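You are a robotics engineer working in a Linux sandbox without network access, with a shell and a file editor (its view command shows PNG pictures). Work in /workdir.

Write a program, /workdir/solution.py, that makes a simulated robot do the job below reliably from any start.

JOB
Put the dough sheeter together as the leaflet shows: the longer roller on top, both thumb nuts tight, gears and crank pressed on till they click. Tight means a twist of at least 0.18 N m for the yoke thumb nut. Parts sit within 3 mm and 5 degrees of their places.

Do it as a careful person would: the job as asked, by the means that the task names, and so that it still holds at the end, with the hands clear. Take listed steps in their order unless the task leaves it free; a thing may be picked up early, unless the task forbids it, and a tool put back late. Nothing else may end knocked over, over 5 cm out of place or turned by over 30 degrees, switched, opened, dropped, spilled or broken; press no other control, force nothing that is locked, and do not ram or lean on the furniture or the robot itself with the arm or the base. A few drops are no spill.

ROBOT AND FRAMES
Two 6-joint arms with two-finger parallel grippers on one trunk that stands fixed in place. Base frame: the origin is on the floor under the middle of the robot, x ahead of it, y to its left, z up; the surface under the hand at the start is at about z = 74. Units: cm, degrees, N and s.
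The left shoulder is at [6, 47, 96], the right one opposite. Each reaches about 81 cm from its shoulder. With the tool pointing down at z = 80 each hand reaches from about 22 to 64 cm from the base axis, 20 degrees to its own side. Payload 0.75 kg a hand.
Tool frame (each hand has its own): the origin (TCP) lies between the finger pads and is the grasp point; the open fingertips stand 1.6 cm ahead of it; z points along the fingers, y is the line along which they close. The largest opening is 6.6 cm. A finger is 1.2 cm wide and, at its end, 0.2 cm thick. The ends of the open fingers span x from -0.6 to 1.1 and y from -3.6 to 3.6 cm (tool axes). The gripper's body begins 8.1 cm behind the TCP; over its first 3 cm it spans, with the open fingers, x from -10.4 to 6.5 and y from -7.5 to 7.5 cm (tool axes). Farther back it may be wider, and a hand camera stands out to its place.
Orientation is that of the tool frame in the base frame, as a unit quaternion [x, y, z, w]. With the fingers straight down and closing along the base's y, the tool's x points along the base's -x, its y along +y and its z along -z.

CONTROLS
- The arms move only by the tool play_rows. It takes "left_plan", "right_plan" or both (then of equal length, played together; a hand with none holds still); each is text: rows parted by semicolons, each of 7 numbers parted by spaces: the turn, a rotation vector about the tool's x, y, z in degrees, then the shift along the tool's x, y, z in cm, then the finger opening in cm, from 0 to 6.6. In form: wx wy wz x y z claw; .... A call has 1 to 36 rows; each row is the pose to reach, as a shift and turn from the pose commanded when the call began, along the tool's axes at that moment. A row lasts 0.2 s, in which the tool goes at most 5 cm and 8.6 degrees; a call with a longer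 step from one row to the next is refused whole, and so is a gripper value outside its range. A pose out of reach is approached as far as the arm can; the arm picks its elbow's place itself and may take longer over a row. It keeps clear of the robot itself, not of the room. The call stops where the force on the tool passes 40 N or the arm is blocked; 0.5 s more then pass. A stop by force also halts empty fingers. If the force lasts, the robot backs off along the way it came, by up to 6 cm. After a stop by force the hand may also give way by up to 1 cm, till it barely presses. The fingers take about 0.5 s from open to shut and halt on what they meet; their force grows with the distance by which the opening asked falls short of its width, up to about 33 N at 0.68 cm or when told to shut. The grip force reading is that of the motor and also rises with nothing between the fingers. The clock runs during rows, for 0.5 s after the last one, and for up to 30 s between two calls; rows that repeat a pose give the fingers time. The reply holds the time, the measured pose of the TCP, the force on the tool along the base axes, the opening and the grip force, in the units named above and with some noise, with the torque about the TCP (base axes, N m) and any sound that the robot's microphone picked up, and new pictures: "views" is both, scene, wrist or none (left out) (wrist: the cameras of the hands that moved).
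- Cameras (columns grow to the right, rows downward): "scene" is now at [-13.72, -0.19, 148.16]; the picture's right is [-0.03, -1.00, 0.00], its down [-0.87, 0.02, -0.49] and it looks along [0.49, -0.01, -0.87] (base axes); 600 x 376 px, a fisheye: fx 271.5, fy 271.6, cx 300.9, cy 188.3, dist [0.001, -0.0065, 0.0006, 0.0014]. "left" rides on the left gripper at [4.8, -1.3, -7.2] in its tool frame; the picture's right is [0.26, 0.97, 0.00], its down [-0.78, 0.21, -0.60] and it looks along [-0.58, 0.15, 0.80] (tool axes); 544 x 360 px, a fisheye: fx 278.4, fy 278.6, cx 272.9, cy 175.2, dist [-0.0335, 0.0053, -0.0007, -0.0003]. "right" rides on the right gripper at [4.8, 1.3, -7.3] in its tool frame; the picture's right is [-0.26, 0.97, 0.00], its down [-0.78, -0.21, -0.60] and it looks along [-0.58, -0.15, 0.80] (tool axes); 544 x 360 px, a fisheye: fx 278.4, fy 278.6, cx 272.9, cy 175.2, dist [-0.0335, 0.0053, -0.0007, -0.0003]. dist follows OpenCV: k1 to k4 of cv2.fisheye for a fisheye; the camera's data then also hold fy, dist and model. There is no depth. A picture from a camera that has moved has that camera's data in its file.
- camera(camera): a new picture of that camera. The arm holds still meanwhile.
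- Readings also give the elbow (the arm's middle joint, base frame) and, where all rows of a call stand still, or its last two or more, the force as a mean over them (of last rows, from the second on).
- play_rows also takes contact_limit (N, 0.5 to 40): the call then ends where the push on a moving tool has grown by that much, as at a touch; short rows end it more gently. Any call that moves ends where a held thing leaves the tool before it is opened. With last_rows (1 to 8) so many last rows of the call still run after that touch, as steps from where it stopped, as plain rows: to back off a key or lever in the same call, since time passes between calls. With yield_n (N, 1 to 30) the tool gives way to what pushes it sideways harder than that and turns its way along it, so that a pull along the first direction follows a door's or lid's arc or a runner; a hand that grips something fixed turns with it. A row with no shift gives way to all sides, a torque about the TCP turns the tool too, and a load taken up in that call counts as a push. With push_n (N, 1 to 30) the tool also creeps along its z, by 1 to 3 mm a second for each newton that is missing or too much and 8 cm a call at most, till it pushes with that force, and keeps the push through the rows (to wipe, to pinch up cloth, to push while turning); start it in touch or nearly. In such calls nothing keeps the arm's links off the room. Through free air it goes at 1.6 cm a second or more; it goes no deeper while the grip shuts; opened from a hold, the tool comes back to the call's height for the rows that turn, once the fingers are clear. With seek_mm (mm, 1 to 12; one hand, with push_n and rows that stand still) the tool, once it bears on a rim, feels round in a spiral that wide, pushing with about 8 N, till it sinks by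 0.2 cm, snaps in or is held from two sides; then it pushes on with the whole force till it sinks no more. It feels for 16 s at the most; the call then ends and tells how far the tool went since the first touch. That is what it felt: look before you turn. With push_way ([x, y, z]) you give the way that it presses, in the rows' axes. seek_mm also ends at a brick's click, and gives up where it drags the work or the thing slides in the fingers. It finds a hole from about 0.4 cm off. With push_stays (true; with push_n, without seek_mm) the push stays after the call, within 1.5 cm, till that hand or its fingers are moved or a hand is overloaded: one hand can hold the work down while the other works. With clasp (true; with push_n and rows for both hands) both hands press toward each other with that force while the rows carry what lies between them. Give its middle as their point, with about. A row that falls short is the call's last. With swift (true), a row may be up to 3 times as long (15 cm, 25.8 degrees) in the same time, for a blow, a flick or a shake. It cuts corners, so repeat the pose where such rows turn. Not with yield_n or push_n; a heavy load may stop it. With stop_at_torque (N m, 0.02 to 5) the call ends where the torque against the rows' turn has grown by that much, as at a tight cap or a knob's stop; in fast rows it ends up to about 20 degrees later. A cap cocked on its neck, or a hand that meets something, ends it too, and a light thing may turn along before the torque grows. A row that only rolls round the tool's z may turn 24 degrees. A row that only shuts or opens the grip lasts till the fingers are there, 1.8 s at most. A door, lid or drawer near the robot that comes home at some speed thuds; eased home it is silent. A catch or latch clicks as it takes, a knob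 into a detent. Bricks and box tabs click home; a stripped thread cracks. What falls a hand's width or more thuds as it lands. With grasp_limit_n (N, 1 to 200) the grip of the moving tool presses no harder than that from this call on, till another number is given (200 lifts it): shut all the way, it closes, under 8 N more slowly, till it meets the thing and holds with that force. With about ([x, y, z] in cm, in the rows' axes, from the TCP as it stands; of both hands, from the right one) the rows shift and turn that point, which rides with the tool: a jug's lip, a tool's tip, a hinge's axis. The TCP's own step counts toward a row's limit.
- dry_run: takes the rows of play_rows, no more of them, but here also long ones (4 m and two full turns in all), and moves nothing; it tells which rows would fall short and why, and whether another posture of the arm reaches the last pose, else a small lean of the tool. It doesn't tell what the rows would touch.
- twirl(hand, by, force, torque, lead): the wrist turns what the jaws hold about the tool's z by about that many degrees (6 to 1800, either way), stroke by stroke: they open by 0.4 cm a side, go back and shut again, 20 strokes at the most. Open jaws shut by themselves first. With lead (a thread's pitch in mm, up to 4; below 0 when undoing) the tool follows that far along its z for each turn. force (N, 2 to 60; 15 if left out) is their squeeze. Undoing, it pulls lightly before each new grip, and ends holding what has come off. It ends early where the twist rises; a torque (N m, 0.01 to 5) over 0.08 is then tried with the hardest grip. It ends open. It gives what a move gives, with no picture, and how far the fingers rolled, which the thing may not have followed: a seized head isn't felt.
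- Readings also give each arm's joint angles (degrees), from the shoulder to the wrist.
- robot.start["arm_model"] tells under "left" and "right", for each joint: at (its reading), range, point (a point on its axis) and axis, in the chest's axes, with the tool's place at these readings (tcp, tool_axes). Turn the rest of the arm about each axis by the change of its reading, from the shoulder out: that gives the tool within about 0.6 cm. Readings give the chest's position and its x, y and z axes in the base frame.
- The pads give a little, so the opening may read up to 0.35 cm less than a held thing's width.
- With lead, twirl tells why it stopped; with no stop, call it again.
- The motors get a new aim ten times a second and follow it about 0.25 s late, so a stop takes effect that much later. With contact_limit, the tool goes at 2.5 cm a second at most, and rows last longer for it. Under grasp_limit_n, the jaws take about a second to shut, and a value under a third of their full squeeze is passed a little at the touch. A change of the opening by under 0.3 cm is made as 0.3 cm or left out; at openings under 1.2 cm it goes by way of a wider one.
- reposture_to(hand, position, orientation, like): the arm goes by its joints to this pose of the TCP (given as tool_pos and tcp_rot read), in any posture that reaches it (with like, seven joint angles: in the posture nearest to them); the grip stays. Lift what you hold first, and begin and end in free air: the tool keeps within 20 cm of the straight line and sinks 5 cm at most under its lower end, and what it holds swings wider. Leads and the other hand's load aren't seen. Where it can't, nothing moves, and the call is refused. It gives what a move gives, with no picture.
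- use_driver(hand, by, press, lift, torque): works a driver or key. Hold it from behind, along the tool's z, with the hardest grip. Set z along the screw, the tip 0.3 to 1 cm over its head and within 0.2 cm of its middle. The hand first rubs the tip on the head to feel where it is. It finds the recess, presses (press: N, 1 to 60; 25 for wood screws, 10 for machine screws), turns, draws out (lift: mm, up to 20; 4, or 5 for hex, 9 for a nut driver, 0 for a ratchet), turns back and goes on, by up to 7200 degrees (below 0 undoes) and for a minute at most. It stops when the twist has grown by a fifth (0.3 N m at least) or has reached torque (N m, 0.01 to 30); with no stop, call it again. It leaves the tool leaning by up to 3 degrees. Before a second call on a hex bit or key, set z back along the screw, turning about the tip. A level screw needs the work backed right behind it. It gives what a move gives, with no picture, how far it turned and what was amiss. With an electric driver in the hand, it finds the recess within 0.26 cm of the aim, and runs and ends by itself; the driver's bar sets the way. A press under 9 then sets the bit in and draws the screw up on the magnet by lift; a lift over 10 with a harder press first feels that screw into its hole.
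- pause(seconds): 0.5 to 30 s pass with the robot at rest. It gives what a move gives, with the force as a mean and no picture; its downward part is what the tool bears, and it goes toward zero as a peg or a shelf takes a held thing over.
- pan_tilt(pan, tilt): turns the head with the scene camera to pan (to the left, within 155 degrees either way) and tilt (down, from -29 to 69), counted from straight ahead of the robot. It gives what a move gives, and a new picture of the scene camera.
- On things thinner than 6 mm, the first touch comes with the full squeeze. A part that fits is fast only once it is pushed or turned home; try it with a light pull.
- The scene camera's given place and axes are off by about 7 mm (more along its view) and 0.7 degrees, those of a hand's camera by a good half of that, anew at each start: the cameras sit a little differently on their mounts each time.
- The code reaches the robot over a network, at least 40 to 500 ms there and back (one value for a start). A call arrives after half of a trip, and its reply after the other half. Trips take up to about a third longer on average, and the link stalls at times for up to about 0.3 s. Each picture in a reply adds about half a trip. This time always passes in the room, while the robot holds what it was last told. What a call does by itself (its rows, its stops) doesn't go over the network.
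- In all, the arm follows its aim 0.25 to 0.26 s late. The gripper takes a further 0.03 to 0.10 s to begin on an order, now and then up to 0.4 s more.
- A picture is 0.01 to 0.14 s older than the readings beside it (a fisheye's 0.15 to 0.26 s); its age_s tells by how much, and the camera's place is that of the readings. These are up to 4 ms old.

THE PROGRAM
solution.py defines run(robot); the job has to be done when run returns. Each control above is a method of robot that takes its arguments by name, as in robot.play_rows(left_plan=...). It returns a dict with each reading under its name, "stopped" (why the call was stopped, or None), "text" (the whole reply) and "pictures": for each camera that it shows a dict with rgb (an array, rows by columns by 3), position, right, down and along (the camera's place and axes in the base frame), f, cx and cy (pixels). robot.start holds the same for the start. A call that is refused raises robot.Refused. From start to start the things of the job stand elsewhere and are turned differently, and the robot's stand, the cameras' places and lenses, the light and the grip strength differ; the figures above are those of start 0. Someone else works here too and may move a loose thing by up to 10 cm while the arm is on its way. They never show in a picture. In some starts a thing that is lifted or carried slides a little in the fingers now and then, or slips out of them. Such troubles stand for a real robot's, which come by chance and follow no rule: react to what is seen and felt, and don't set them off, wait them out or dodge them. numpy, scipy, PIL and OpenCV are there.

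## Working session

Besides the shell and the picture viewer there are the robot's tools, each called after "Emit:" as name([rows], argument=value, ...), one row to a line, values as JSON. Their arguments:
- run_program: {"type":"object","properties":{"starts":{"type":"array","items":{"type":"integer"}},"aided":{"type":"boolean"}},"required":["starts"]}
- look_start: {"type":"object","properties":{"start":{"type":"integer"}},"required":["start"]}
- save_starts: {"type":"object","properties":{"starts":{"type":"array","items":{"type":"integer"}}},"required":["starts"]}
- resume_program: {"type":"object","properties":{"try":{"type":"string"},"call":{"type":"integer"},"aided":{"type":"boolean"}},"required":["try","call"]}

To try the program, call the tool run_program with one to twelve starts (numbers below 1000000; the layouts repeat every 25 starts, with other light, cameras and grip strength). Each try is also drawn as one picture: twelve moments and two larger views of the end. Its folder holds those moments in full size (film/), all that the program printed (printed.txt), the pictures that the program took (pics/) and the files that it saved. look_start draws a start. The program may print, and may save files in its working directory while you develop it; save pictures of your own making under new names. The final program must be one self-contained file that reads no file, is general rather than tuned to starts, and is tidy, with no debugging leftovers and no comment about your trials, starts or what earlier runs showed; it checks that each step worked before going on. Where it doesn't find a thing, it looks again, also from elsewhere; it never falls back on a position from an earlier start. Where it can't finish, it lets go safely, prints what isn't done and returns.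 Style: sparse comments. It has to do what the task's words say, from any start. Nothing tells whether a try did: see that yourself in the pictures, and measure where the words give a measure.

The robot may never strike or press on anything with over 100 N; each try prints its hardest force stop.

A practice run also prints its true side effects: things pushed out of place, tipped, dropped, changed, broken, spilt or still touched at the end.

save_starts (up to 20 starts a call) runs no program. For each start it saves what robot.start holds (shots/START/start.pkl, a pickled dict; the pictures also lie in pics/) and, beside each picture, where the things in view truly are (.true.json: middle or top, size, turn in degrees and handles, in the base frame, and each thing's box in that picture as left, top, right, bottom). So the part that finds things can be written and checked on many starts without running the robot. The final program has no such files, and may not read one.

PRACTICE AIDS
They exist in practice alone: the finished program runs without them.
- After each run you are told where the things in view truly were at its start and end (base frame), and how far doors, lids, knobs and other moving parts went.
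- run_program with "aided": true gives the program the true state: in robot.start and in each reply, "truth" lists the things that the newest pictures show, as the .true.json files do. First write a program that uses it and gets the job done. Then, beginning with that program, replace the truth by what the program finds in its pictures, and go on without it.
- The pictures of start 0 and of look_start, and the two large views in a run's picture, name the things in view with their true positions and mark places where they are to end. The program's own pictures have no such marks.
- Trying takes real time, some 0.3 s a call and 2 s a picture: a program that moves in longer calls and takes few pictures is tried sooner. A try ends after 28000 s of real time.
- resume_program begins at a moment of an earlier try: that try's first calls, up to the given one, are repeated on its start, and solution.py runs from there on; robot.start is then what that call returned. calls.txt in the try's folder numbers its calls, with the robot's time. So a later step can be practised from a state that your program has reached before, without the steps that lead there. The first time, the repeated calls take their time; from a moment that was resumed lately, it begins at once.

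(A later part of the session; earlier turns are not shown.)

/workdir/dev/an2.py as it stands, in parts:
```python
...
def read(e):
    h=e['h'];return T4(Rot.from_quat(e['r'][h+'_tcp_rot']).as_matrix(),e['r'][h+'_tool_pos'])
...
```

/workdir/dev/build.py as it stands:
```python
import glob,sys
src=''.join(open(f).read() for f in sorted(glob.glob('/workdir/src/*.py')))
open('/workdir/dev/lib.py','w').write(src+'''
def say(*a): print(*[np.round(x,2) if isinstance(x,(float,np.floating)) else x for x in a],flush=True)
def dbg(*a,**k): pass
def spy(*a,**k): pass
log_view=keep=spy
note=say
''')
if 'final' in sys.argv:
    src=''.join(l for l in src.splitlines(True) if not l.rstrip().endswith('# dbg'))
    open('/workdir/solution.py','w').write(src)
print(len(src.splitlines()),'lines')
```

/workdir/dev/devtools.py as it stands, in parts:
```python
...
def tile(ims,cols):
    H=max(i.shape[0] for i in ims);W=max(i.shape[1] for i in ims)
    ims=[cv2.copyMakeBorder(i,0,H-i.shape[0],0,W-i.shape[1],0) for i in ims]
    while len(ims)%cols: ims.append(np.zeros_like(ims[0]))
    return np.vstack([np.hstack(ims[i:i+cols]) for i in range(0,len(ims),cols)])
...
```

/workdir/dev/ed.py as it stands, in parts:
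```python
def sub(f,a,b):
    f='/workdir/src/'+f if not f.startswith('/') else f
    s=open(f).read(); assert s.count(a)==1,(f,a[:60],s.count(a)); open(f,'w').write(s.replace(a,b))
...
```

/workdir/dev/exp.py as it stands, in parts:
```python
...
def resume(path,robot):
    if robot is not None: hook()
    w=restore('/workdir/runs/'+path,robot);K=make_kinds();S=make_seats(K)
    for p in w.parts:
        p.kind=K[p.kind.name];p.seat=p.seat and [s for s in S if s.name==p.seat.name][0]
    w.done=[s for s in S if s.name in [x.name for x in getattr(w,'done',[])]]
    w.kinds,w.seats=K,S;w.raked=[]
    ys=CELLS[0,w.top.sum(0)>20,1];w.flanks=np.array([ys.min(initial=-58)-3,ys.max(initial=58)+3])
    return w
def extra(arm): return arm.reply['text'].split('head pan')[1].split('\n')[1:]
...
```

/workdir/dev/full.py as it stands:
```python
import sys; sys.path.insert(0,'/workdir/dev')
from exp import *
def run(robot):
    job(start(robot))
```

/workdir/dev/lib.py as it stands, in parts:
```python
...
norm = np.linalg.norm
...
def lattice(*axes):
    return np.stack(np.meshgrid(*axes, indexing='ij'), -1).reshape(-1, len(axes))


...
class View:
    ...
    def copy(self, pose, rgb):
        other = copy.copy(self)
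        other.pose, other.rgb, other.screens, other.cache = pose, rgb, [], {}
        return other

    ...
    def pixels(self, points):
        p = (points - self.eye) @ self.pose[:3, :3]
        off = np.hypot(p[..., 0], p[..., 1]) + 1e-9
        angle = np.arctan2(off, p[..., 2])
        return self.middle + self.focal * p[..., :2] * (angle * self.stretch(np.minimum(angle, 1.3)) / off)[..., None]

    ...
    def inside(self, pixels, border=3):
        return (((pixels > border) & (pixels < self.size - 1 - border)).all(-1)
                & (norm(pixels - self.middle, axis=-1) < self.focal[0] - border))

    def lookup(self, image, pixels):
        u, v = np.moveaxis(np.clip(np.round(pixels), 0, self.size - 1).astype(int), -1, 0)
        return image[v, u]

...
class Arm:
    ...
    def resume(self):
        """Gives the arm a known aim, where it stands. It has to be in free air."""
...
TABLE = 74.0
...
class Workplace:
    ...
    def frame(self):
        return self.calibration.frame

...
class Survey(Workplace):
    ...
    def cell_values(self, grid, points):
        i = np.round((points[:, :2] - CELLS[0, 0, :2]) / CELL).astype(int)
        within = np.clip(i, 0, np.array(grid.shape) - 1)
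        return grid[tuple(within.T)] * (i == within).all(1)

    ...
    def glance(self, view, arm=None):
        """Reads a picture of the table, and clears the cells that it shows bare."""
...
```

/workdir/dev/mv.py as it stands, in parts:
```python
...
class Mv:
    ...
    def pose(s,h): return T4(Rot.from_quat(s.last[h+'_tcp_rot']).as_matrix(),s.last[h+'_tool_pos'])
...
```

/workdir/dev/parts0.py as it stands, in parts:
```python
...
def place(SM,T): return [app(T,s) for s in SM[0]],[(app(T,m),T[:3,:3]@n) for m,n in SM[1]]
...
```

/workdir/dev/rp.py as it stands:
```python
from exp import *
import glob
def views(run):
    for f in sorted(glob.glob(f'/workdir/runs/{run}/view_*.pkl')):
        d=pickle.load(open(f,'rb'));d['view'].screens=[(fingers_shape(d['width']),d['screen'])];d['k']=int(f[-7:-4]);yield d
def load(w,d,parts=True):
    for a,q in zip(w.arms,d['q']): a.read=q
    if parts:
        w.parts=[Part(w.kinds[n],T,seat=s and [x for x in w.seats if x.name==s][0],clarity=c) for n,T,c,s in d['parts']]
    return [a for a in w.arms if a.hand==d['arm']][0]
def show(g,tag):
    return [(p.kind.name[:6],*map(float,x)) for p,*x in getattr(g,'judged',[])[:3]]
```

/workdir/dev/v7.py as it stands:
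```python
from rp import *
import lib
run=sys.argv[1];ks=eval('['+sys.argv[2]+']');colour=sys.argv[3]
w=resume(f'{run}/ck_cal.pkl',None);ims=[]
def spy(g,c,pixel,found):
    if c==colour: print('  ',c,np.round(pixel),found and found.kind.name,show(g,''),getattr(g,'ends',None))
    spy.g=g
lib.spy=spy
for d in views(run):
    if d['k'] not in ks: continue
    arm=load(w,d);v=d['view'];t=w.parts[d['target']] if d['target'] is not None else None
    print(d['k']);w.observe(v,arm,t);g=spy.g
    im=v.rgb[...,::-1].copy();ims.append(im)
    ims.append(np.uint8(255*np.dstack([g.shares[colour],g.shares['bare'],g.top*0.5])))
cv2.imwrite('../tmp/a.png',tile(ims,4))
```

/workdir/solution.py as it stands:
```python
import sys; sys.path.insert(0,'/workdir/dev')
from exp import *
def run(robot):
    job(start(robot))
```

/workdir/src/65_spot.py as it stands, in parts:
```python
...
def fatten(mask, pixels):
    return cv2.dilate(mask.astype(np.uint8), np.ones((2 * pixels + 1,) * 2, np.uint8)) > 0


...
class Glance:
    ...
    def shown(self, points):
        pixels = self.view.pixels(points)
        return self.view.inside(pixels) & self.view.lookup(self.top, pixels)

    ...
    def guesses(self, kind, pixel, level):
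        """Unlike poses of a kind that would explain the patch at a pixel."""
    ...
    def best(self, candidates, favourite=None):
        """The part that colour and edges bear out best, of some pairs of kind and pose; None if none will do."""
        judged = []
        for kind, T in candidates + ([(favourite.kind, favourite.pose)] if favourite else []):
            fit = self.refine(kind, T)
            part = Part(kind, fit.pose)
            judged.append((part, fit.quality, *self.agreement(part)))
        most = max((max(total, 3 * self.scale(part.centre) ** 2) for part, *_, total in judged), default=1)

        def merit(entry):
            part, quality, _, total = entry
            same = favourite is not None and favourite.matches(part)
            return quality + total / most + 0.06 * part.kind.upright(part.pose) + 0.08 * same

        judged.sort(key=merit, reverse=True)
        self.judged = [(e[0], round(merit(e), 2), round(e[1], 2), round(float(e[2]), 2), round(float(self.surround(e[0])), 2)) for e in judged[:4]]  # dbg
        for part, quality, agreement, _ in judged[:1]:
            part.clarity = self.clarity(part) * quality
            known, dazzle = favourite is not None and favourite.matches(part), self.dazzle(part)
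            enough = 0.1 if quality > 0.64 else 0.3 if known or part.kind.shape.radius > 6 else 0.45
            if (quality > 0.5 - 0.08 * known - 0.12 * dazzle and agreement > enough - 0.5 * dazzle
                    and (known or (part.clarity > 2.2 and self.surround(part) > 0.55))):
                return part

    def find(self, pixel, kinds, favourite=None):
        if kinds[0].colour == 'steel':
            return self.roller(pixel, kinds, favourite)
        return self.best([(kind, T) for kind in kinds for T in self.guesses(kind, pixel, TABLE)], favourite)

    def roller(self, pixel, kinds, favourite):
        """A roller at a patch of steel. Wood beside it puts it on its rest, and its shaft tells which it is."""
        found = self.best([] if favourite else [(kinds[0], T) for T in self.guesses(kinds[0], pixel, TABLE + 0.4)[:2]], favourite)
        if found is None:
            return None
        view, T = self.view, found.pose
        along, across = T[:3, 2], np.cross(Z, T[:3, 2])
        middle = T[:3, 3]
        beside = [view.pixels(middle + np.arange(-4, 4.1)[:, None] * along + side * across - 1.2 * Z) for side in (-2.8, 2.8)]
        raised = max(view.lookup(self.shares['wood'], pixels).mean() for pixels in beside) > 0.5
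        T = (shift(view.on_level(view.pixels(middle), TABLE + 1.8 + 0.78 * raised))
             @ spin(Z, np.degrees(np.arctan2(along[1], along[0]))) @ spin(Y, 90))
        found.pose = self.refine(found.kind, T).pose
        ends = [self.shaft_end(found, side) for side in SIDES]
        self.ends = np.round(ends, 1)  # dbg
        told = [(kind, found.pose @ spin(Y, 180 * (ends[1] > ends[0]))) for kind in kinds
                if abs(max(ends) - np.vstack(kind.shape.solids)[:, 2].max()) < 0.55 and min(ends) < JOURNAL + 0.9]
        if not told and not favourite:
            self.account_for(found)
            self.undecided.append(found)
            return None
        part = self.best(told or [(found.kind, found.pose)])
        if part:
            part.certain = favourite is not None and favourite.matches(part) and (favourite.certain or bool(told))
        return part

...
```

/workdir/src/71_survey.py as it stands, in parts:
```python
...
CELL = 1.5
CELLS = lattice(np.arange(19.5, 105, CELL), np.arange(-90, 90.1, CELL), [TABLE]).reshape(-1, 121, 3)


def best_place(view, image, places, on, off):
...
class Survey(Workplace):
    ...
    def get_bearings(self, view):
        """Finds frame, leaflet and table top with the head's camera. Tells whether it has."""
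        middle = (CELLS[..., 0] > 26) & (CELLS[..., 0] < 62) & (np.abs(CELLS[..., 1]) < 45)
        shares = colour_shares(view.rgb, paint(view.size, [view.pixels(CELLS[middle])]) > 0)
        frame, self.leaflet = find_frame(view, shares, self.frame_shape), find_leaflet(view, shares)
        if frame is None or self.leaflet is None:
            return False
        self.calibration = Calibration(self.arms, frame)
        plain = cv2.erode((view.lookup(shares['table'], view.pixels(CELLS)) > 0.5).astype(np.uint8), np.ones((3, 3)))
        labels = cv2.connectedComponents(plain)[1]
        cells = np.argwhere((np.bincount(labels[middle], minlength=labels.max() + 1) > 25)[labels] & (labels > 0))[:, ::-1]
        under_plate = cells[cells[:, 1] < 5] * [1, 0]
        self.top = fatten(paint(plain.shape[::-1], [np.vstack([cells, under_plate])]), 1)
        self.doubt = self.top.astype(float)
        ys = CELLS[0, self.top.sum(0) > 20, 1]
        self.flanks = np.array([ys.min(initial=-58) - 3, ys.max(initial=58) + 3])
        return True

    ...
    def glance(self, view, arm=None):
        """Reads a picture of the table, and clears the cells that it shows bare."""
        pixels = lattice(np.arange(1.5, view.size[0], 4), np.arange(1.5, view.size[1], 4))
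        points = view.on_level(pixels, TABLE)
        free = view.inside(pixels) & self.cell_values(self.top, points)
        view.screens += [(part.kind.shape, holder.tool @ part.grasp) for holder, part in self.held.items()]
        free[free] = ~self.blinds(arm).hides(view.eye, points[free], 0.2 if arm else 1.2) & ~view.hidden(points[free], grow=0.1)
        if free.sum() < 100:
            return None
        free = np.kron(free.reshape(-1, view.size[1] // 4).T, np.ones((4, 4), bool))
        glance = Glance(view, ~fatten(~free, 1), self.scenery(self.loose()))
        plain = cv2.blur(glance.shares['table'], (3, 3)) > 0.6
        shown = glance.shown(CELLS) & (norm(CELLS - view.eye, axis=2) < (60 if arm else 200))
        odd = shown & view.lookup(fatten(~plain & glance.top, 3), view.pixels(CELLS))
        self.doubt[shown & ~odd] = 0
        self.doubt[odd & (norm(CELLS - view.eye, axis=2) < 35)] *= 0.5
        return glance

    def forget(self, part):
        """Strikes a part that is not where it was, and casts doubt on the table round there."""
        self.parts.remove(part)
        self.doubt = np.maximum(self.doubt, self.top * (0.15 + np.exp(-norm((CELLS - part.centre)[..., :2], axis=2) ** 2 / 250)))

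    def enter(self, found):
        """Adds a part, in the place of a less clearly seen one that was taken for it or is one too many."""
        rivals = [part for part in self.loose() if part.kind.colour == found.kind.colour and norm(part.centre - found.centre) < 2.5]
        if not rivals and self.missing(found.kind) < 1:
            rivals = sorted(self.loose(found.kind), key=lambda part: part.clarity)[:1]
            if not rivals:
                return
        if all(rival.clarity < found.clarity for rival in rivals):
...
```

```bash
cd /workdir; cd dev; cat > t1.py <<'E'
from rp import *
import os,re
seen={}
for run in sorted(os.listdir('../runs'),reverse=True):
    s=int(run.split('start')[1])%25
    if s in seen or not os.path.exists(f'../runs/{run}/ck_cal.pkl') or not os.path.exists(f'../runs/{run}/view_020.pkl'): continue
    seen[s]=run
G=lattice(np.arange(10,110,.5),np.arange(-90,90,.5),[TABLE]).reshape(-1,360,3);ims=[]
for s in sorted(seen):
    w=resume(f'{seen[s]}/ck_cal.pkl',None);acc=np.zeros(G.shape[:2]);n=acc.copy()
    for d in views(seen[s]):
        if d['k']>45: break
        if d['tag']!='table': continue
        arm=load(w,d);v=d['view'];g=w.glance(v,arm)
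        if g is None: continue
        px=v.pixels(G);ok=v.inside(px)&(norm(G-v.eye,axis=2)<50)&(((G-v.eye)@v.pose[:3,2])>5)
        acc+=ok*(v.lookup(g.shares['table'],px)>.6)
    t=acc>=1
    fr=[G[t[:,j].argmax(),0,0] for j in range(120,240) if t[:,j].any()]
    print(s,seen[s],'front',np.percentile(fr,[10,30,50]),'frame',w.frame[:2,3].round(),w.flanks)
    im=np.dstack([np.uint8(np.minimum(acc,3)*80)]*3);im[w.cell_values(w.top,G.reshape(-1,3)).reshape(t.shape)==0,2]=150
    im=im[::-1,::-1].copy();cv2.putText(im,str(s),(4,16),0,.55,(255,255,0),2);ims.append(im)
cv2.imwrite('../tmp/a.png',tile(ims,5))
E
python t1.py
```

```text
0 047_start100 front [13.5 18.  18. ] frame [40. -5.] [-76.5  66. ]
1 047_start101 front [33. 33. 33.] frame [55. -5.] [-79.5  67.5]
2 047_start102 front [18.5 18.5 18.5] frame [40.  0.] [-72.   73.5]
3 047_start103 front [28.5 28.5 28.5] frame [50. -0.] [-72.  72.]
4 032_start4 front [29.  29.5 29.5] frame [51. -5.] [-76.5  67.5]
5 047_start105 front [23.5 23.5 24. ] frame [ 45. -11.] [-81.  63.]
6 047_start106 front [18.  18.5 18.5] frame [40. 10.] [-63.   82.5]
7 047_start107 front [18.5 18.5 18.5] frame [40. 20.] [-61.  93.]
8 047_start108 front [10.5 23.5 23.5] frame [45. -1.] [-73.5  72. ]
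9 047_start109 front [19. 19. 19.] frame [40. -0.] [-70.5  73.5]
10 047_start110 front [22.5 22.5 23. ] frame [44.  6.] [-67.5  78. ]
11 047_start111 front [14.95 15.5  16.  ] frame [35.  5.] [-67.5  79.5]
12 047_start112 front [15. 19. 19.] frame [41. -5.] [-76.5  67.5]
13 046_start1088 front [26.4 28.5 28.5] frame [50. -0.] [-70.5  75. ]
14 039_start64 front [18.4 23.  23. ] frame [45.  5.] [-70.5  76.5]
15 035_start15 front [18.5 18.5 18.5] frame [40. -0.] [-72.   73.5]
16 034_start16 front [23.5 23.5 24. ] frame [45.  5.] [-66.  78.]
17 046_start1017 front [18.5 18.5 18.5] frame [ 40. -10.] [-82.5  63. ]
18 039_start68 front [28.  28.5 28.5] frame [ 50. -10.] [-82.5  61.5]
19 046_start1019 front [16. 19. 19.] frame [ 41. -10.] [-82.5  61.5]
20 046_start1095 front [18.5 18.5 18.5] frame [40. -0.] [-70.5  75. ]
21 032_start21 front [18.5 18.5 18.5] frame [ 40. -20.] [-91.5  61. ]
22 039_start72 front [18. 18. 18.] frame [40.  0.] [-72.   73.5]
23 039_start73 front [23.5 23.5 23.5] frame [ 45. -15.] [-85.5  61. ]
24 037_start49 front [18.  18.  18.5] frame [40. 10.] [-61.  87.]
```

View /workdir/tmp/a.png

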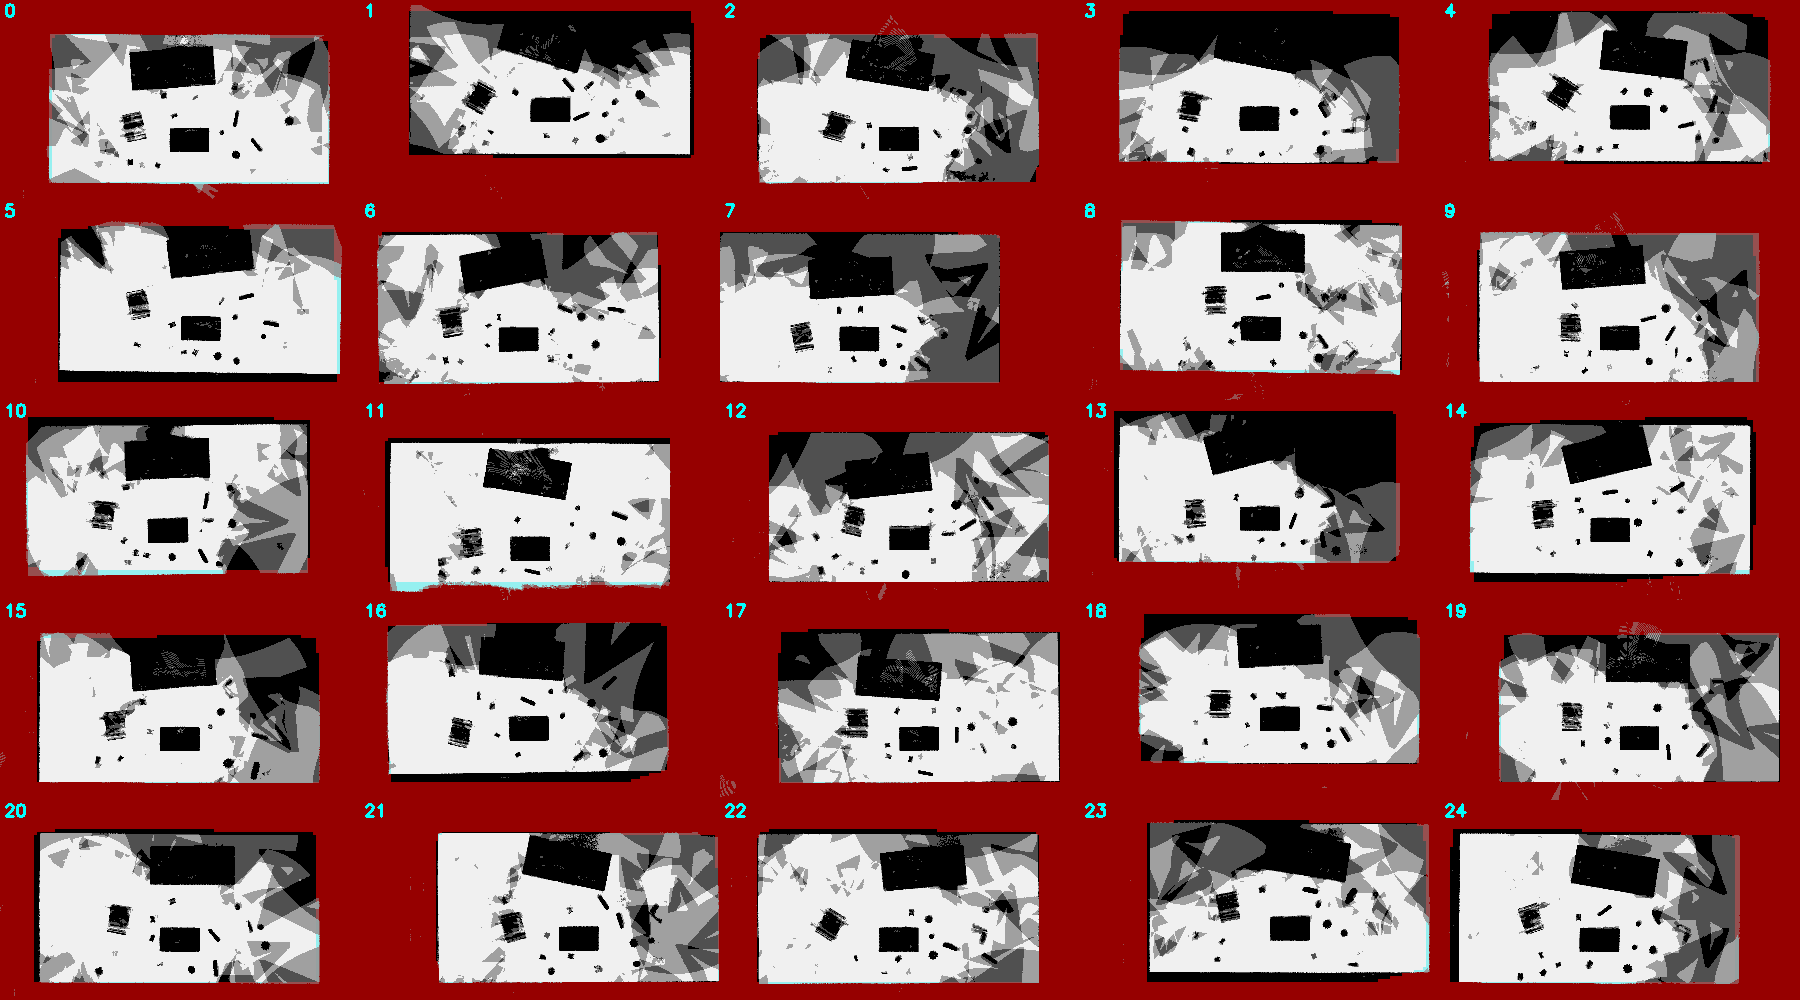

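```bash
cd /workdir; grep -n "\.top\b" src/*.py | grep -v "^src/65"; cat src/73_push.py src/81_rake.py
```

```text
src/71_survey.py:45:        self.top = self.doubt = None
src/71_survey.py:63:        self.top = fatten(paint(plain.shape[::-1], [np.vstack([cells, under_plate])]), 1)
src/71_survey.py:64:        self.doubt = self.top.astype(float)
src/71_survey.py:65:        ys = CELLS[0, self.top.sum(0) > 20, 1]
src/71_survey.py:114:        free = view.inside(pixels) & self.cell_values(self.top, points)
src/71_survey.py:123:        odd = shown & view.lookup(fatten(~plain & glance.top, 3), view.pixels(CELLS))
src/71_survey.py:131:        self.doubt = np.maximum(self.doubt, self.top * (0.15 + np.exp(-norm((CELLS - part.centre)[..., :2], axis=2) ** 2 / 250)))
src/71_survey.py:198:        weights = self.suspicion().ravel() + 1e-4 * self.top.ravel()
src/72_plan.py:135:        inner, unsure = ~fatten(~place.top, 2), fatten(place.suspicion() > 0.1, 1) & (not place.complete())
src/73_push.py:48:        sound &= self.place.cell_values(~fatten(~self.place.top, 3), carry(poses, self.kind.shape.centre))


# ---------------------------------------------------------------- pushing a part to where it can be gripped

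@dataclass
class Push:
    """Tool poses above and behind a part, at the end of the push and off it; and where the part should come to lie."""
    gain: float = 0
    arm: Arm = None
    opening: float = 0
    stops: list = None
    pose: np.ndarray = None


class Pusher(Planner):
    """Chooses a push that takes a part out of the frame's shadow and nearer to an arm."""

    def __init__(self, place, part):
        super().__init__(place, part)
        self.itself = Obstacles([b.at(part.pose) for b in self.kind.bulk])
        self.outline = carry(part.pose, self.kind.outline)
        self.gyration = norm((self.outline - part.centre)[:, :2], axis=1).mean()

    def remoteness(self, poses):
        """How far the part would lie from the better arm, and more for what stands in that hand's way."""
        spots, choices = carry(poses, self.kind.shape.centre) * (X + Y) + TABLE * Z, []
        for arm in self.place.arms:
            back = (arm.chain.base[:3, 3] - spots) * (X + Y)
            room = [self.standing.nearest(spots + 9 * Z + far * unit(back)) for far in (0, 9)]
            choices.append(np.interp(norm(back, axis=-1), [55, 74, 94], [0, 19, 59]) + np.maximum(0, 8 - np.array(room)).sum(0))
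        return np.min(choices, 0)

    def outcomes(self, balls, radii, moves):
        """Where the part comes to lie when sets of balls move along the table, and what that gains."""
        poses, sound, solid = np.tile(self.part.pose, (len(moves), 1, 1)), np.ones(len(moves), bool), self.kind.solid
        for step, share in enumerate(np.linspace(0, 1, 81)):
            points = carry(inverse(poses), balls + share * moves[:, None])
            depths = radii - solid.nearest(points)
            point, depth = points[np.arange(len(moves)), depths.argmax(1)][:, None], np.maximum(depths.max(1), 0)
            ways = np.einsum('nij,nj->ni', poses[:, :3, :3], solid.nearest(point - 0.05 * np.eye(3)) - solid.nearest(point + 0.05 * np.eye(3)))
            sound &= (depth == 0) | (np.abs(ways[:, 2]) < 0.07)
            ways, centres = unit(ways * (X + Y) + 1e-9), carry(poses, self.kind.shape.centre)
            levers = np.cross(carry(poses, point)[:, 0] - centres, ways)[:, 2] / self.gyration
            steps = depth / (1 + levers ** 2)
            poses = shift(centres + steps[:, None] * ways) @ spin(Z, np.degrees(steps * levers / self.gyration)) @ shift(-centres) @ poses
            if step % 20 == 19:
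                sound &= self.standing.nearest(carry(poses, self.kind.outline[::20])).min(1) > 0.2
        sound &= self.place.cell_values(~fatten(~self.place.top, 3), carry(poses, self.kind.shape.centre))
        return poses, np.where(sound, self.remoteness(self.part.pose) - self.remoteness(poses), -1)

    def room(self, arm, body, tools, moves, least):
        """How freely the arm stands at both ends of pushes; only where that may pass least is it worked out fully."""
        q = arm.chain.joints(np.array([tools, shift(moves) @ tools]))
        room = np.minimum(0.5, (slack(q - arm.offsets).min(0) - 1) / 4)
        for end in (0, 1, None):
            i = room > least
            if i.any():
                gaps = self.itself.hand_gap(body, tools[i], 0.6) - 0.1 if end is None else self.obstacles.gap(arm.chain, body, q[end, i], 0.5)
                room[i] = np.minimum(room[i], gaps)
        return room

    def candidates(self, arm, body, tip):
        """Free ways for a point of the tool to come down beside the part and push it. The hand's lean is bred to fit."""
        rng, n = self.place.rng, 3000
        ways = carry(spin(Z, rng.uniform(0, 360, n)), X)
        spots = self.outline[rng.integers(len(self.outline), size=n)] - rng.uniform(0.5, 2.5, (n, 1)) * ways
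        spots[:, 2] = TABLE + rng.uniform(0.4, max(0.6 * np.ptp(self.outline[:, 2]), 0.7), n)
        moves = rng.uniform(2.5, 12, (n, 1)) * ways
        useful = (self.itself.nearest(spots) > 0.5) & (self.outcomes(spots[:, None], 0.5, moves)[1] > 0.5)
        spots, moves = spots[useful][:400], moves[useful][:400]
        n = len(spots)
        turns = spin(Z, rng.uniform(0, 360, n)) @ spin(Y, rng.uniform(95, 170, n)) @ spin(Z, rng.uniform(0, 360, n))
        room = np.full(n, -3.0)
        for spread in np.geomspace(35, 4, 20 * (n > 8)):
            parents = np.where(rng.random(n) < 0.5, np.arange(n), np.argsort(-room)[rng.integers(n // 8, size=n)])
            tried = twist(np.c_[np.zeros((n, 3)), rng.normal(0, spread, (n, 3))]) @ turns[parents]
            found = self.room(arm, body, shift(spots) @ tried @ shift(-tip), moves, room)
            turns[found > room], room = tried[found > room], np.maximum(room, found)
        for T, move in zip((shift(spots) @ turns @ shift(-tip))[room > 0.15], moves[room > 0.15]):
            for up in (1, 4, 0):
                out = shift(3 * unit(up * Z - T[:3, 2]))
                stops = [out @ T, T, shift(move) @ T, out @ shift(move - 0.5 * unit(move)) @ T]
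                legs = [glide(a, b, 0.8) for a, b in zip(stops, stops[1:])]
                q = arm.chain.joints(np.concatenate(legs))
                if (slack(q - arm.offsets).min() > 1 and self.itself.hand_gap(body, legs[0], 0.3).min() > 0.2
                        and self.obstacles.gap(arm.chain, body, q, 0.2).min() > 0.1):
                    yield stops
                    break

    def best(self, arm, body, tip, opening):
        """The push that gains most, also when it runs a little to either side."""
        best = Push()
        for stops in itertools.islice(self.candidates(arm, body, tip), 100):
            move, balls = (stops[2] - stops[1])[:3, 3], body.balls.reshape(-1, 4)
            balls = balls[carry(stops[1], balls[:, :3])[:, 2] < self.outline[:, 2].max() + 0.5]
            asides = np.outer([0, -0.35, 0.35], np.cross(Z, unit(move)))
            poses, gains = self.outcomes(carry(stops[1], balls[:, :3]) + asides[:, None], balls[:, 3], np.tile(move, (3, 1)))
            if gains.mean() > best.gain:
                best = Push(gains.mean(), arm, opening, stops, poses[0])
        return best

    def by_finger(self):
        fingers = [(0.0, TIP)] + [(OPEN, TIP + side * OPEN / 2 * Y) for side in SIDES]
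        return max((self.best(arm, hand_body(opening), tip, opening) for arm in self.place.arms for opening, tip in fingers),
                   key=lambda push: push.gain)

    def by_rake(self, arm, kind, grasp, width):
        outline = carry(grasp, kind.outline)
        return self.best(arm, Body(width, outline), outline[norm(outline - TIP, axis=1).argsort()[-20:]].mean(0), 0.0)


# ---------------------------------------------------------------- raking out a part

AWKWARD = 42
RAKE = Grips(grip_poses([0, -3, 0.3], -X, -Z, np.array([-48])), 1.8, 0)[0]


class Raking(Handling):
    def occupant(self, seat):
        return next((part for part in self.standing() if part.seat is seat), None)

    def effort(self, part):
        """The cost of fetching a part, once the seats before its own are filled."""
        empty = [seat for seat in self.seats if not self.occupant(seat)]
        turn = [seat.kind for seat in empty].index(part.kind)
        return Planner(self, part, empty[:turn]).fetch(empty[turn])[0]

    def latest(self, part, within):
        """What is now known of a loose part."""
        near = [other for other in self.loose(part.kind) if norm(other.centre - part.centre) < within]
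        return min(near, key=lambda other: norm(other.centre - part.centre), default=None)

    def yokes_besides(self, part):
        return [yoke for yoke in self.loose(self.kinds['yoke']) if norm(yoke.centre - part.centre) > 1]

    def pass_over(self, yoke, arm):
        """Lays a yoke where an arm can take it by one end."""
        planner, start = Planner(self, yoke), table_site(yoke.kind, yoke.pose)
        sites = (site for site in planner.relay_sites(60) if planner.stance(arm, site, RAKE).cost < 6)
        relays, grips = planner.relay_sites(12), yoke.kind.grips + planner.makeshift_grips(12000)
        plans = [planner.search([start, *relays, site], grips) for site in itertools.islice(sites, 12)]
        _, first, second = min(plans, key=lambda plan: plan[0], default=(0, None, None))
        ready = first and self.hover(yoke, first)
        if ready:
            self.take(*ready)
            stance = Planner(self, ready[0]).stance(first.arm, second.site, ready[0].grip(first.arm.width))
            self.lay_aside() if stance.pose is None else self.lay(stance)

    def take_rake(self, arm, part):
        """Ends with a yoke other than the part in that hand, held by one end."""
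        self.lay_aside()
        for attempt in range(8):
            self.look_for([self.kinds['yoke']], 6)
            choices = sorted(((Planner(self, yoke).stance(arm, table_site(yoke.kind, yoke.pose), RAKE), yoke)
                              for yoke in self.yokes_besides(part)), key=lambda choice: choice[0].cost)
            if choices and choices[0][0].cost > 15:
                self.pass_over(choices[attempt % len(choices)][1], arm)
            elif choices:
                ready = self.hover(*choices[0][::-1])
                if ready:
                    return self.take(*ready)
        raise Setback('no yoke could be taken for a rake')

    def next_push(self, part):
        """With the rake in hand if that still helps, else with a yoke in the better hand, else with a finger."""
        pusher, yoke = Pusher(self, part), self.kinds['yoke']
        for arm, rake in self.held.items():
            push = pusher.by_rake(arm, yoke, rake.grasp, arm.width)
            if push.gain > 1:
                return push, False
        if self.held or self.yokes_besides(part):
            pushes = [pusher.by_rake(arm, yoke, inverse(RAKE.tools), 1.8) for arm in self.arms if arm not in self.held]
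            return max(pushes, key=lambda push: push.gain), True
        return pusher.by_finger(), False

    def sweep(self, part, push):
        """Makes the push. Returns the part as it is found afterwards."""
        arm, (above, behind, end, off) = push.arm, push.stops
        self.go(arm, arm.chain.joints(above), push.opening)
        view = arm.look()
        ready = arm not in self.held or self.check_hold(arm, view)
        self.observe(view, arm)
        if not (ready and self.latest(part, 0.5)):
            return self.latest(part, 11)
        part, arm.way_out = self.latest(part, 0.5), above
        arm.slide(behind, pace=0.8, contact_limit=20)
        arm.settle(behind, [0.2, 0.2, 0.12, 1, 1, 1], tries=2)
        say('  behind', err(arm, behind), arm.reading('wrist_force'))  # dbg
        part.pose = push.pose
        self.forget(part)
        arm.slide(end, pace=0.5, contact_limit=20)
        say('  pushed', err(arm, end), arm.reading('wrist_force'))  # dbg
        arm.way_out = off
        arm.back_out()
        view = arm.look()
        if arm in self.held:
            self.check_hold(arm, view)
        self.observe(view, arm)
        if not self.look_for([part.kind], 3):
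            self.lay_aside()
            self.look_for([part.kind], 10)
        return self.latest(part, 12)

    def helps(self, part, push):
        """Whether a push gains something without making the part harder to grip."""
        if push.gain < 0.3:
            return False
        before, pose, part.pose = self.effort(part), part.pose, push.pose
        after, part.pose = self.effort(part), pose
        note('  efforts', before, after)  # dbg
        return before > 2 * AWKWARD or after < before + 2

    def rake_out(self, part):
        """Pushes a part out of a spot where it is hard to grip. Tells whether it has set about that."""
        begun = False
        for _ in range(10):
            push, needs_rake = self.next_push(part)
            note('  push', part.kind.name, part.centre, push.gain, needs_rake, push.arm and (push.arm.hand, (push.stops[2] - push.stops[1])[:2, 3], carry(push.pose, part.kind.shape.centre)), 'call', self.robot.n)  # dbg
            if not self.helps(part, push):
                break
            begun = True
            if needs_rake:
                self.take_rake(push.arm, part)
            part = self.latest(part, 3) if needs_rake else self.sweep(part, push)
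            if part is None or (not needs_rake and self.effort(part) < AWKWARD - 6):
                break
        self.lay_aside()
        return begun

    def gather(self):
        """Rakes out the parts that are hard to grip, while there still is a yoke to do it with."""
        self.lay_aside()
        self.look_for(self.kinds.values(), 6)
        for part in self.loose():
            part = self.latest(part, 3)
            if part and part.kind.name != 'roller rest' and self.effort(part) > AWKWARD:
                self.rake_out(part)
```

```bash
cd /workdir/dev; cat > /tmp/e.py <<'E'
from ed import *
sub('71_survey.py',"""        self.top = self.doubt = None
""","""        self.top = self.doubt = None
        self.times_shown, self.times_plain = np.zeros((2, len(CELLS)))
""")
sub('71_survey.py',"""        under_plate = cells[cells[:, 1] < 5] * [1, 0]""","""        under_plate = cells[cells[:, 1] < HIDDEN_ROWS] * [1, 0]""")
sub('71_survey.py',"""[TABLE]).reshape(-1, 121, 3)
""","""[TABLE]).reshape(-1, 121, 3)
HIDDEN_ROWS = 5
""")
sub('71_survey.py',"""        self.doubt[odd & (norm(CELLS - view.eye, axis=2) < 35)] *= 0.5
        return glance
""","""        self.doubt[odd & (norm(CELLS - view.eye, axis=2) < 35)] *= 0.5
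        self.trim_top(shown, view.lookup(plain, view.pixels(CELLS)))
        return glance

    def trim_top(self, shown, plain):
        \"\"\"Strikes the nearest rows of cells, which the head's camera cannot see, if they prove to lie off the table.\"\"\"
        self.times_shown += shown.sum(1)
        self.times_plain += (shown & plain).sum(1)
        off = np.flatnonzero((self.times_shown - 5 * self.times_plain)[:HIDDEN_ROWS] > 40)
        self.top[off], self.doubt[off] = 0, 0

    def inland(self, cells):
        \"\"\"What lies so many cells within the rim of the table as it has been seen.\"\"\"
        return ~fatten(~self.top | (self.times_plain < 10)[:, None], cells)
""")
sub('72_plan.py',"~fatten(~place.top, 2)","place.inland(2)")
sub('73_push.py',"~fatten(~self.place.top, 3)","self.place.inland(3)")
sub('65_spot.py',"""        for kind, T in candidates + ([(favourite.kind, favourite.pose)] if favourite else []):
""","""        for kind, T in candidates:
""")
sub('65_spot.py',"""        return self.best([(kind, T) for kind in kinds for T in self.guesses(kind, pixel, TABLE)], favourite)
""","""        known = [(favourite.kind, favourite.pose)] if favourite else []
        return self.best([(kind, T) for kind in kinds for T in self.guesses(kind, pixel, TABLE)] + known, favourite)
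""")
sub('65_spot.py',"""        found = self.best([] if favourite else [(kinds[0], T) for T in self.guesses(kinds[0], pixel, TABLE + 0.4)[:2]], favourite)
""","""        found = self.best([(favourite.kind, favourite.pose)] if favourite
                          else [(kinds[0], T) for T in self.guesses(kinds[0], pixel, TABLE + 0.4)[:2]], favourite)
""")
sub('65_spot.py',"""        part = self.best(told or [(found.kind, found.pose)])
""","""        part = self.best(told or [(found.kind, found.pose)], favourite)
""")
E
PYTHONPATH=. python /tmp/e.py; python build.py; grep -n "\.best(" ../src/*.py
python - <<'E'
s=open('/workdir/dev/exp.py').read()
s=s.replace("    w.kinds,w.seats=K,S;w.raked=[]\n","    w.kinds,w.seats=K,S;w.raked=[]\n    if not hasattr(w,'times_shown'): w.times_shown,w.times_plain=np.zeros((2,len(CELLS)))+20*(robot is not None)\n")
open('/workdir/dev/exp.py','w').write(s)
E
cat > t2.py <<'E'
from rp import *
import os,re
seen={}
for run in sorted(os.listdir('../runs'),reverse=True):
    s=int(run.split('start')[1])%25
    if s in seen or not os.path.exists(f'../runs/{run}/ck_cal.pkl') or not os.path.exists(f'../runs/{run}/view_020.pkl'): continue
    seen[s]=run
for s in sorted(seen):
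    w=resume(f'{seen[s]}/ck_cal.pkl',None);out=[]
    for d in views(seen[s]):
        if d['tag']!='table' or d['target'] is not None: break
        arm=load(w,d);v=d['view'];g=w.glance(v,arm)
        if d['k'] in(8,16): out.append(CELLS[w.top.any(1).argmax(),0,0])
    print(s,d['k'],'frame-21.5',(w.frame[0,3]-21.5).round(1),'top',out,CELLS[w.top.any(1).argmax(),0,0],'inland',CELLS[w.inland(2).any(1).argmax(),0,0],w.times_shown[:5],w.times_plain[:5])
E
python t2.py | sed 's/np.float64//g'
```

```text
2931 lines
../src/65_spot.py:186:        return self.best([(kind, T) for kind in kinds for T in self.guesses(kind, pixel, TABLE)] + known, favourite)
../src/65_spot.py:190:        found = self.best([(favourite.kind, favourite.pose)] if favourite
../src/65_spot.py:210:        part = self.best(told or [(found.kind, found.pose)], favourite)
../src/73_push.py:104:        return max((self.best(arm, hand_body(opening), tip, opening) for arm in self.place.arms for opening, tip in fingers),
../src/73_push.py:109:        return self.best(arm, Body(width, outline), outline[norm(outline - TIP, axis=1).argsort()[-20:]].mean(0), 0.0)
0 33 frame-21.5 18.2 top [(19.5), (19.5)] 19.5 inland 19.5 [502. 524. 534. 538. 543.] [480. 495. 498. 487. 489.]
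1 24 frame-21.5 33.1 top [(31.5), (31.5)] 31.5 inland 36.0 [0. 0. 0. 0. 0.] [0. 0. 0. 0. 0.]
2 25 frame-21.5 18.6 top [(19.5), (19.5)] 19.5 inland 19.5 [334. 370. 415. 456. 476.] [321. 345. 375. 390. 360.]
3 22 frame-21.5 28.7 top [(28.5), (28.5)] 28.5 inland 31.5 [0. 0. 0. 0. 0.] [0. 0. 0. 0. 0.]
4 26 frame-21.5 29.4 top [(28.5), (28.5)] 28.5 inland 33.0 [0. 0. 0. 0. 0.] [0. 0. 0. 0. 0.]
5 41 frame-21.5 23.9 top [(24.0), (24.0)] 24.0 inland 27.0 [ 43.  53.  52. 716. 738.] [  0.   0.   0. 431. 724.]
6 30 frame-21.5 18.4 top [(19.5), (19.5)] 19.5 inland 19.5 [423. 477. 493. 503. 513.] [401. 442. 456. 466. 480.]
7 27 frame-21.5 18.6 top [(19.5), (19.5)] 19.5 inland 19.5 [393. 437. 471. 493. 512.] [348. 392. 419. 407. 440.]
8 41 frame-21.5 23.8 top [(25.5), (25.5)] 25.5 inland 28.5 [  0.   0.   0.   0. 319.] [  0.   0.   0.   0. 291.]
9 37 frame-21.5 19.0 top [(19.5), (19.5)] 19.5 inland 19.5 [534. 590. 627. 652. 679.] [501. 541. 542. 550. 581.]
10 32 frame-21.5 22.8 top [(25.5), (25.5)] 25.5 inland 28.5 [  0.   0.   0.   0. 381.] [  0.   0.   0.   0. 380.]
11 41 frame-21.5 13.8 top [(19.5), (19.5)] 19.5 inland 19.5 [478. 538. 572. 576. 579.] [451. 494. 466. 415. 486.]
12 23 frame-21.5 19.1 top [(19.5), (19.5)] 19.5 inland 19.5 [349. 372. 384. 391. 396.] [344. 348. 353. 353. 366.]
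13 26 frame-21.5 28.7 top [(30.0), (30.0)] 30.0 inland 33.0 [0. 0. 0. 0. 0.] [0. 0. 0. 0. 0.]
14 41 frame-21.5 23.2 top [(19.5), (24.0)] 24.0 inland 27.0 [ 42.  47.  49. 570. 599.] [  0.   0.   0. 570. 596.]
15 22 frame-21.5 18.7 top [(19.5), (19.5)] 19.5 inland 19.5 [279. 305. 319. 321. 333.] [277. 294. 303. 307. 311.]
16 25 frame-21.5 23.7 top [(24.0), (24.0)] 24.0 inland 27.0 [ 48.  67.  46. 410. 435.] [  0.   0.   0. 354. 431.]
17 28 frame-21.5 18.8 top [(19.5), (19.5)] 19.5 inland 19.5 [349. 403. 450. 470. 480.] [344. 364. 381. 423. 469.]
18 27 frame-21.5 28.5 top [(28.5), (28.5)] 28.5 inland 31.5 [0. 0. 0. 0. 0.] [0. 0. 0. 0. 0.]
19 29 frame-21.5 19.1 top [(19.5), (19.5)] 19.5 inland 19.5 [387. 432. 449. 457. 469.] [339. 358. 343. 372. 405.]
20 31 frame-21.5 18.4 top [(19.5), (19.5)] 19.5 inland 19.5 [281. 313. 375. 405. 428.] [263. 292. 332. 338. 353.]
21 32 frame-21.5 18.8 top [(19.5), (19.5)] 19.5 inland 19.5 [357. 394. 398. 396. 389.] [346. 383. 359. 340. 336.]
22 30 frame-21.5 18.3 top [(19.5), (19.5)] 19.5 inland 19.5 [314. 347. 376. 411. 431.] [309. 325. 339. 370. 395.]
23 34 frame-21.5 23.8 top [(24.0), (24.0)] 24.0 inland 27.0 [ 48.  60.  42. 728. 754.] [  0.   0.   0. 720. 741.]
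24 39 frame-21.5 18.2 top [(19.5), (19.5)] 19.5 inland 19.5 [419. 475. 516. 534. 547.] [376. 424. 439. 441. 459.]
```

```bash
cd /workdir/dev; sed -i "s#w=resume(f'{run}/ck_cal.pkl',None);ims=\[\]#w=resume(f'{run}/ck_cal.pkl',None);ims=[]\nfor d in views(run):\n    if d['k']<20: w.glance(d['view'],load(w,d))#" v7.py; python v7.py 047_start105 74,75,76,94 steel; cp full.py ../solution.py
```

```text
74
   steel [283.  67.] upper roller [('upper ', 1.9, 0.76, 0.68, 0.54)] [0.  8.8]
75
   steel [324. 119.] None [('lower ', 1.68, 0.62, 0.71, 0.72), ('lower ', 1.62, 0.57, 0.68, 0.74)] [0.  8.9]
76
   steel [279.  94.] None [('lower ', 1.56, 0.5, 0.6, 0.94), ('lower ', 1.46, 0.46, 0.57, 0.93)] None
   steel [247. 134.] None [('lower ', 1.56, 0.5, 0.6, 0.94), ('lower ', 1.46, 0.46, 0.57, 0.93)] None
94
   steel [341. 252.] upper roller [('upper ', 1.61, 0.55, 0.49, 0.98)] [11.8  0. ]
   steel [363. 231.] None [('lower ', 1.05, 0.4, 0.28, 0.87), ('lower ', 0.95, 0.37, 0.25, 0.86)] [11.8  0. ]
```

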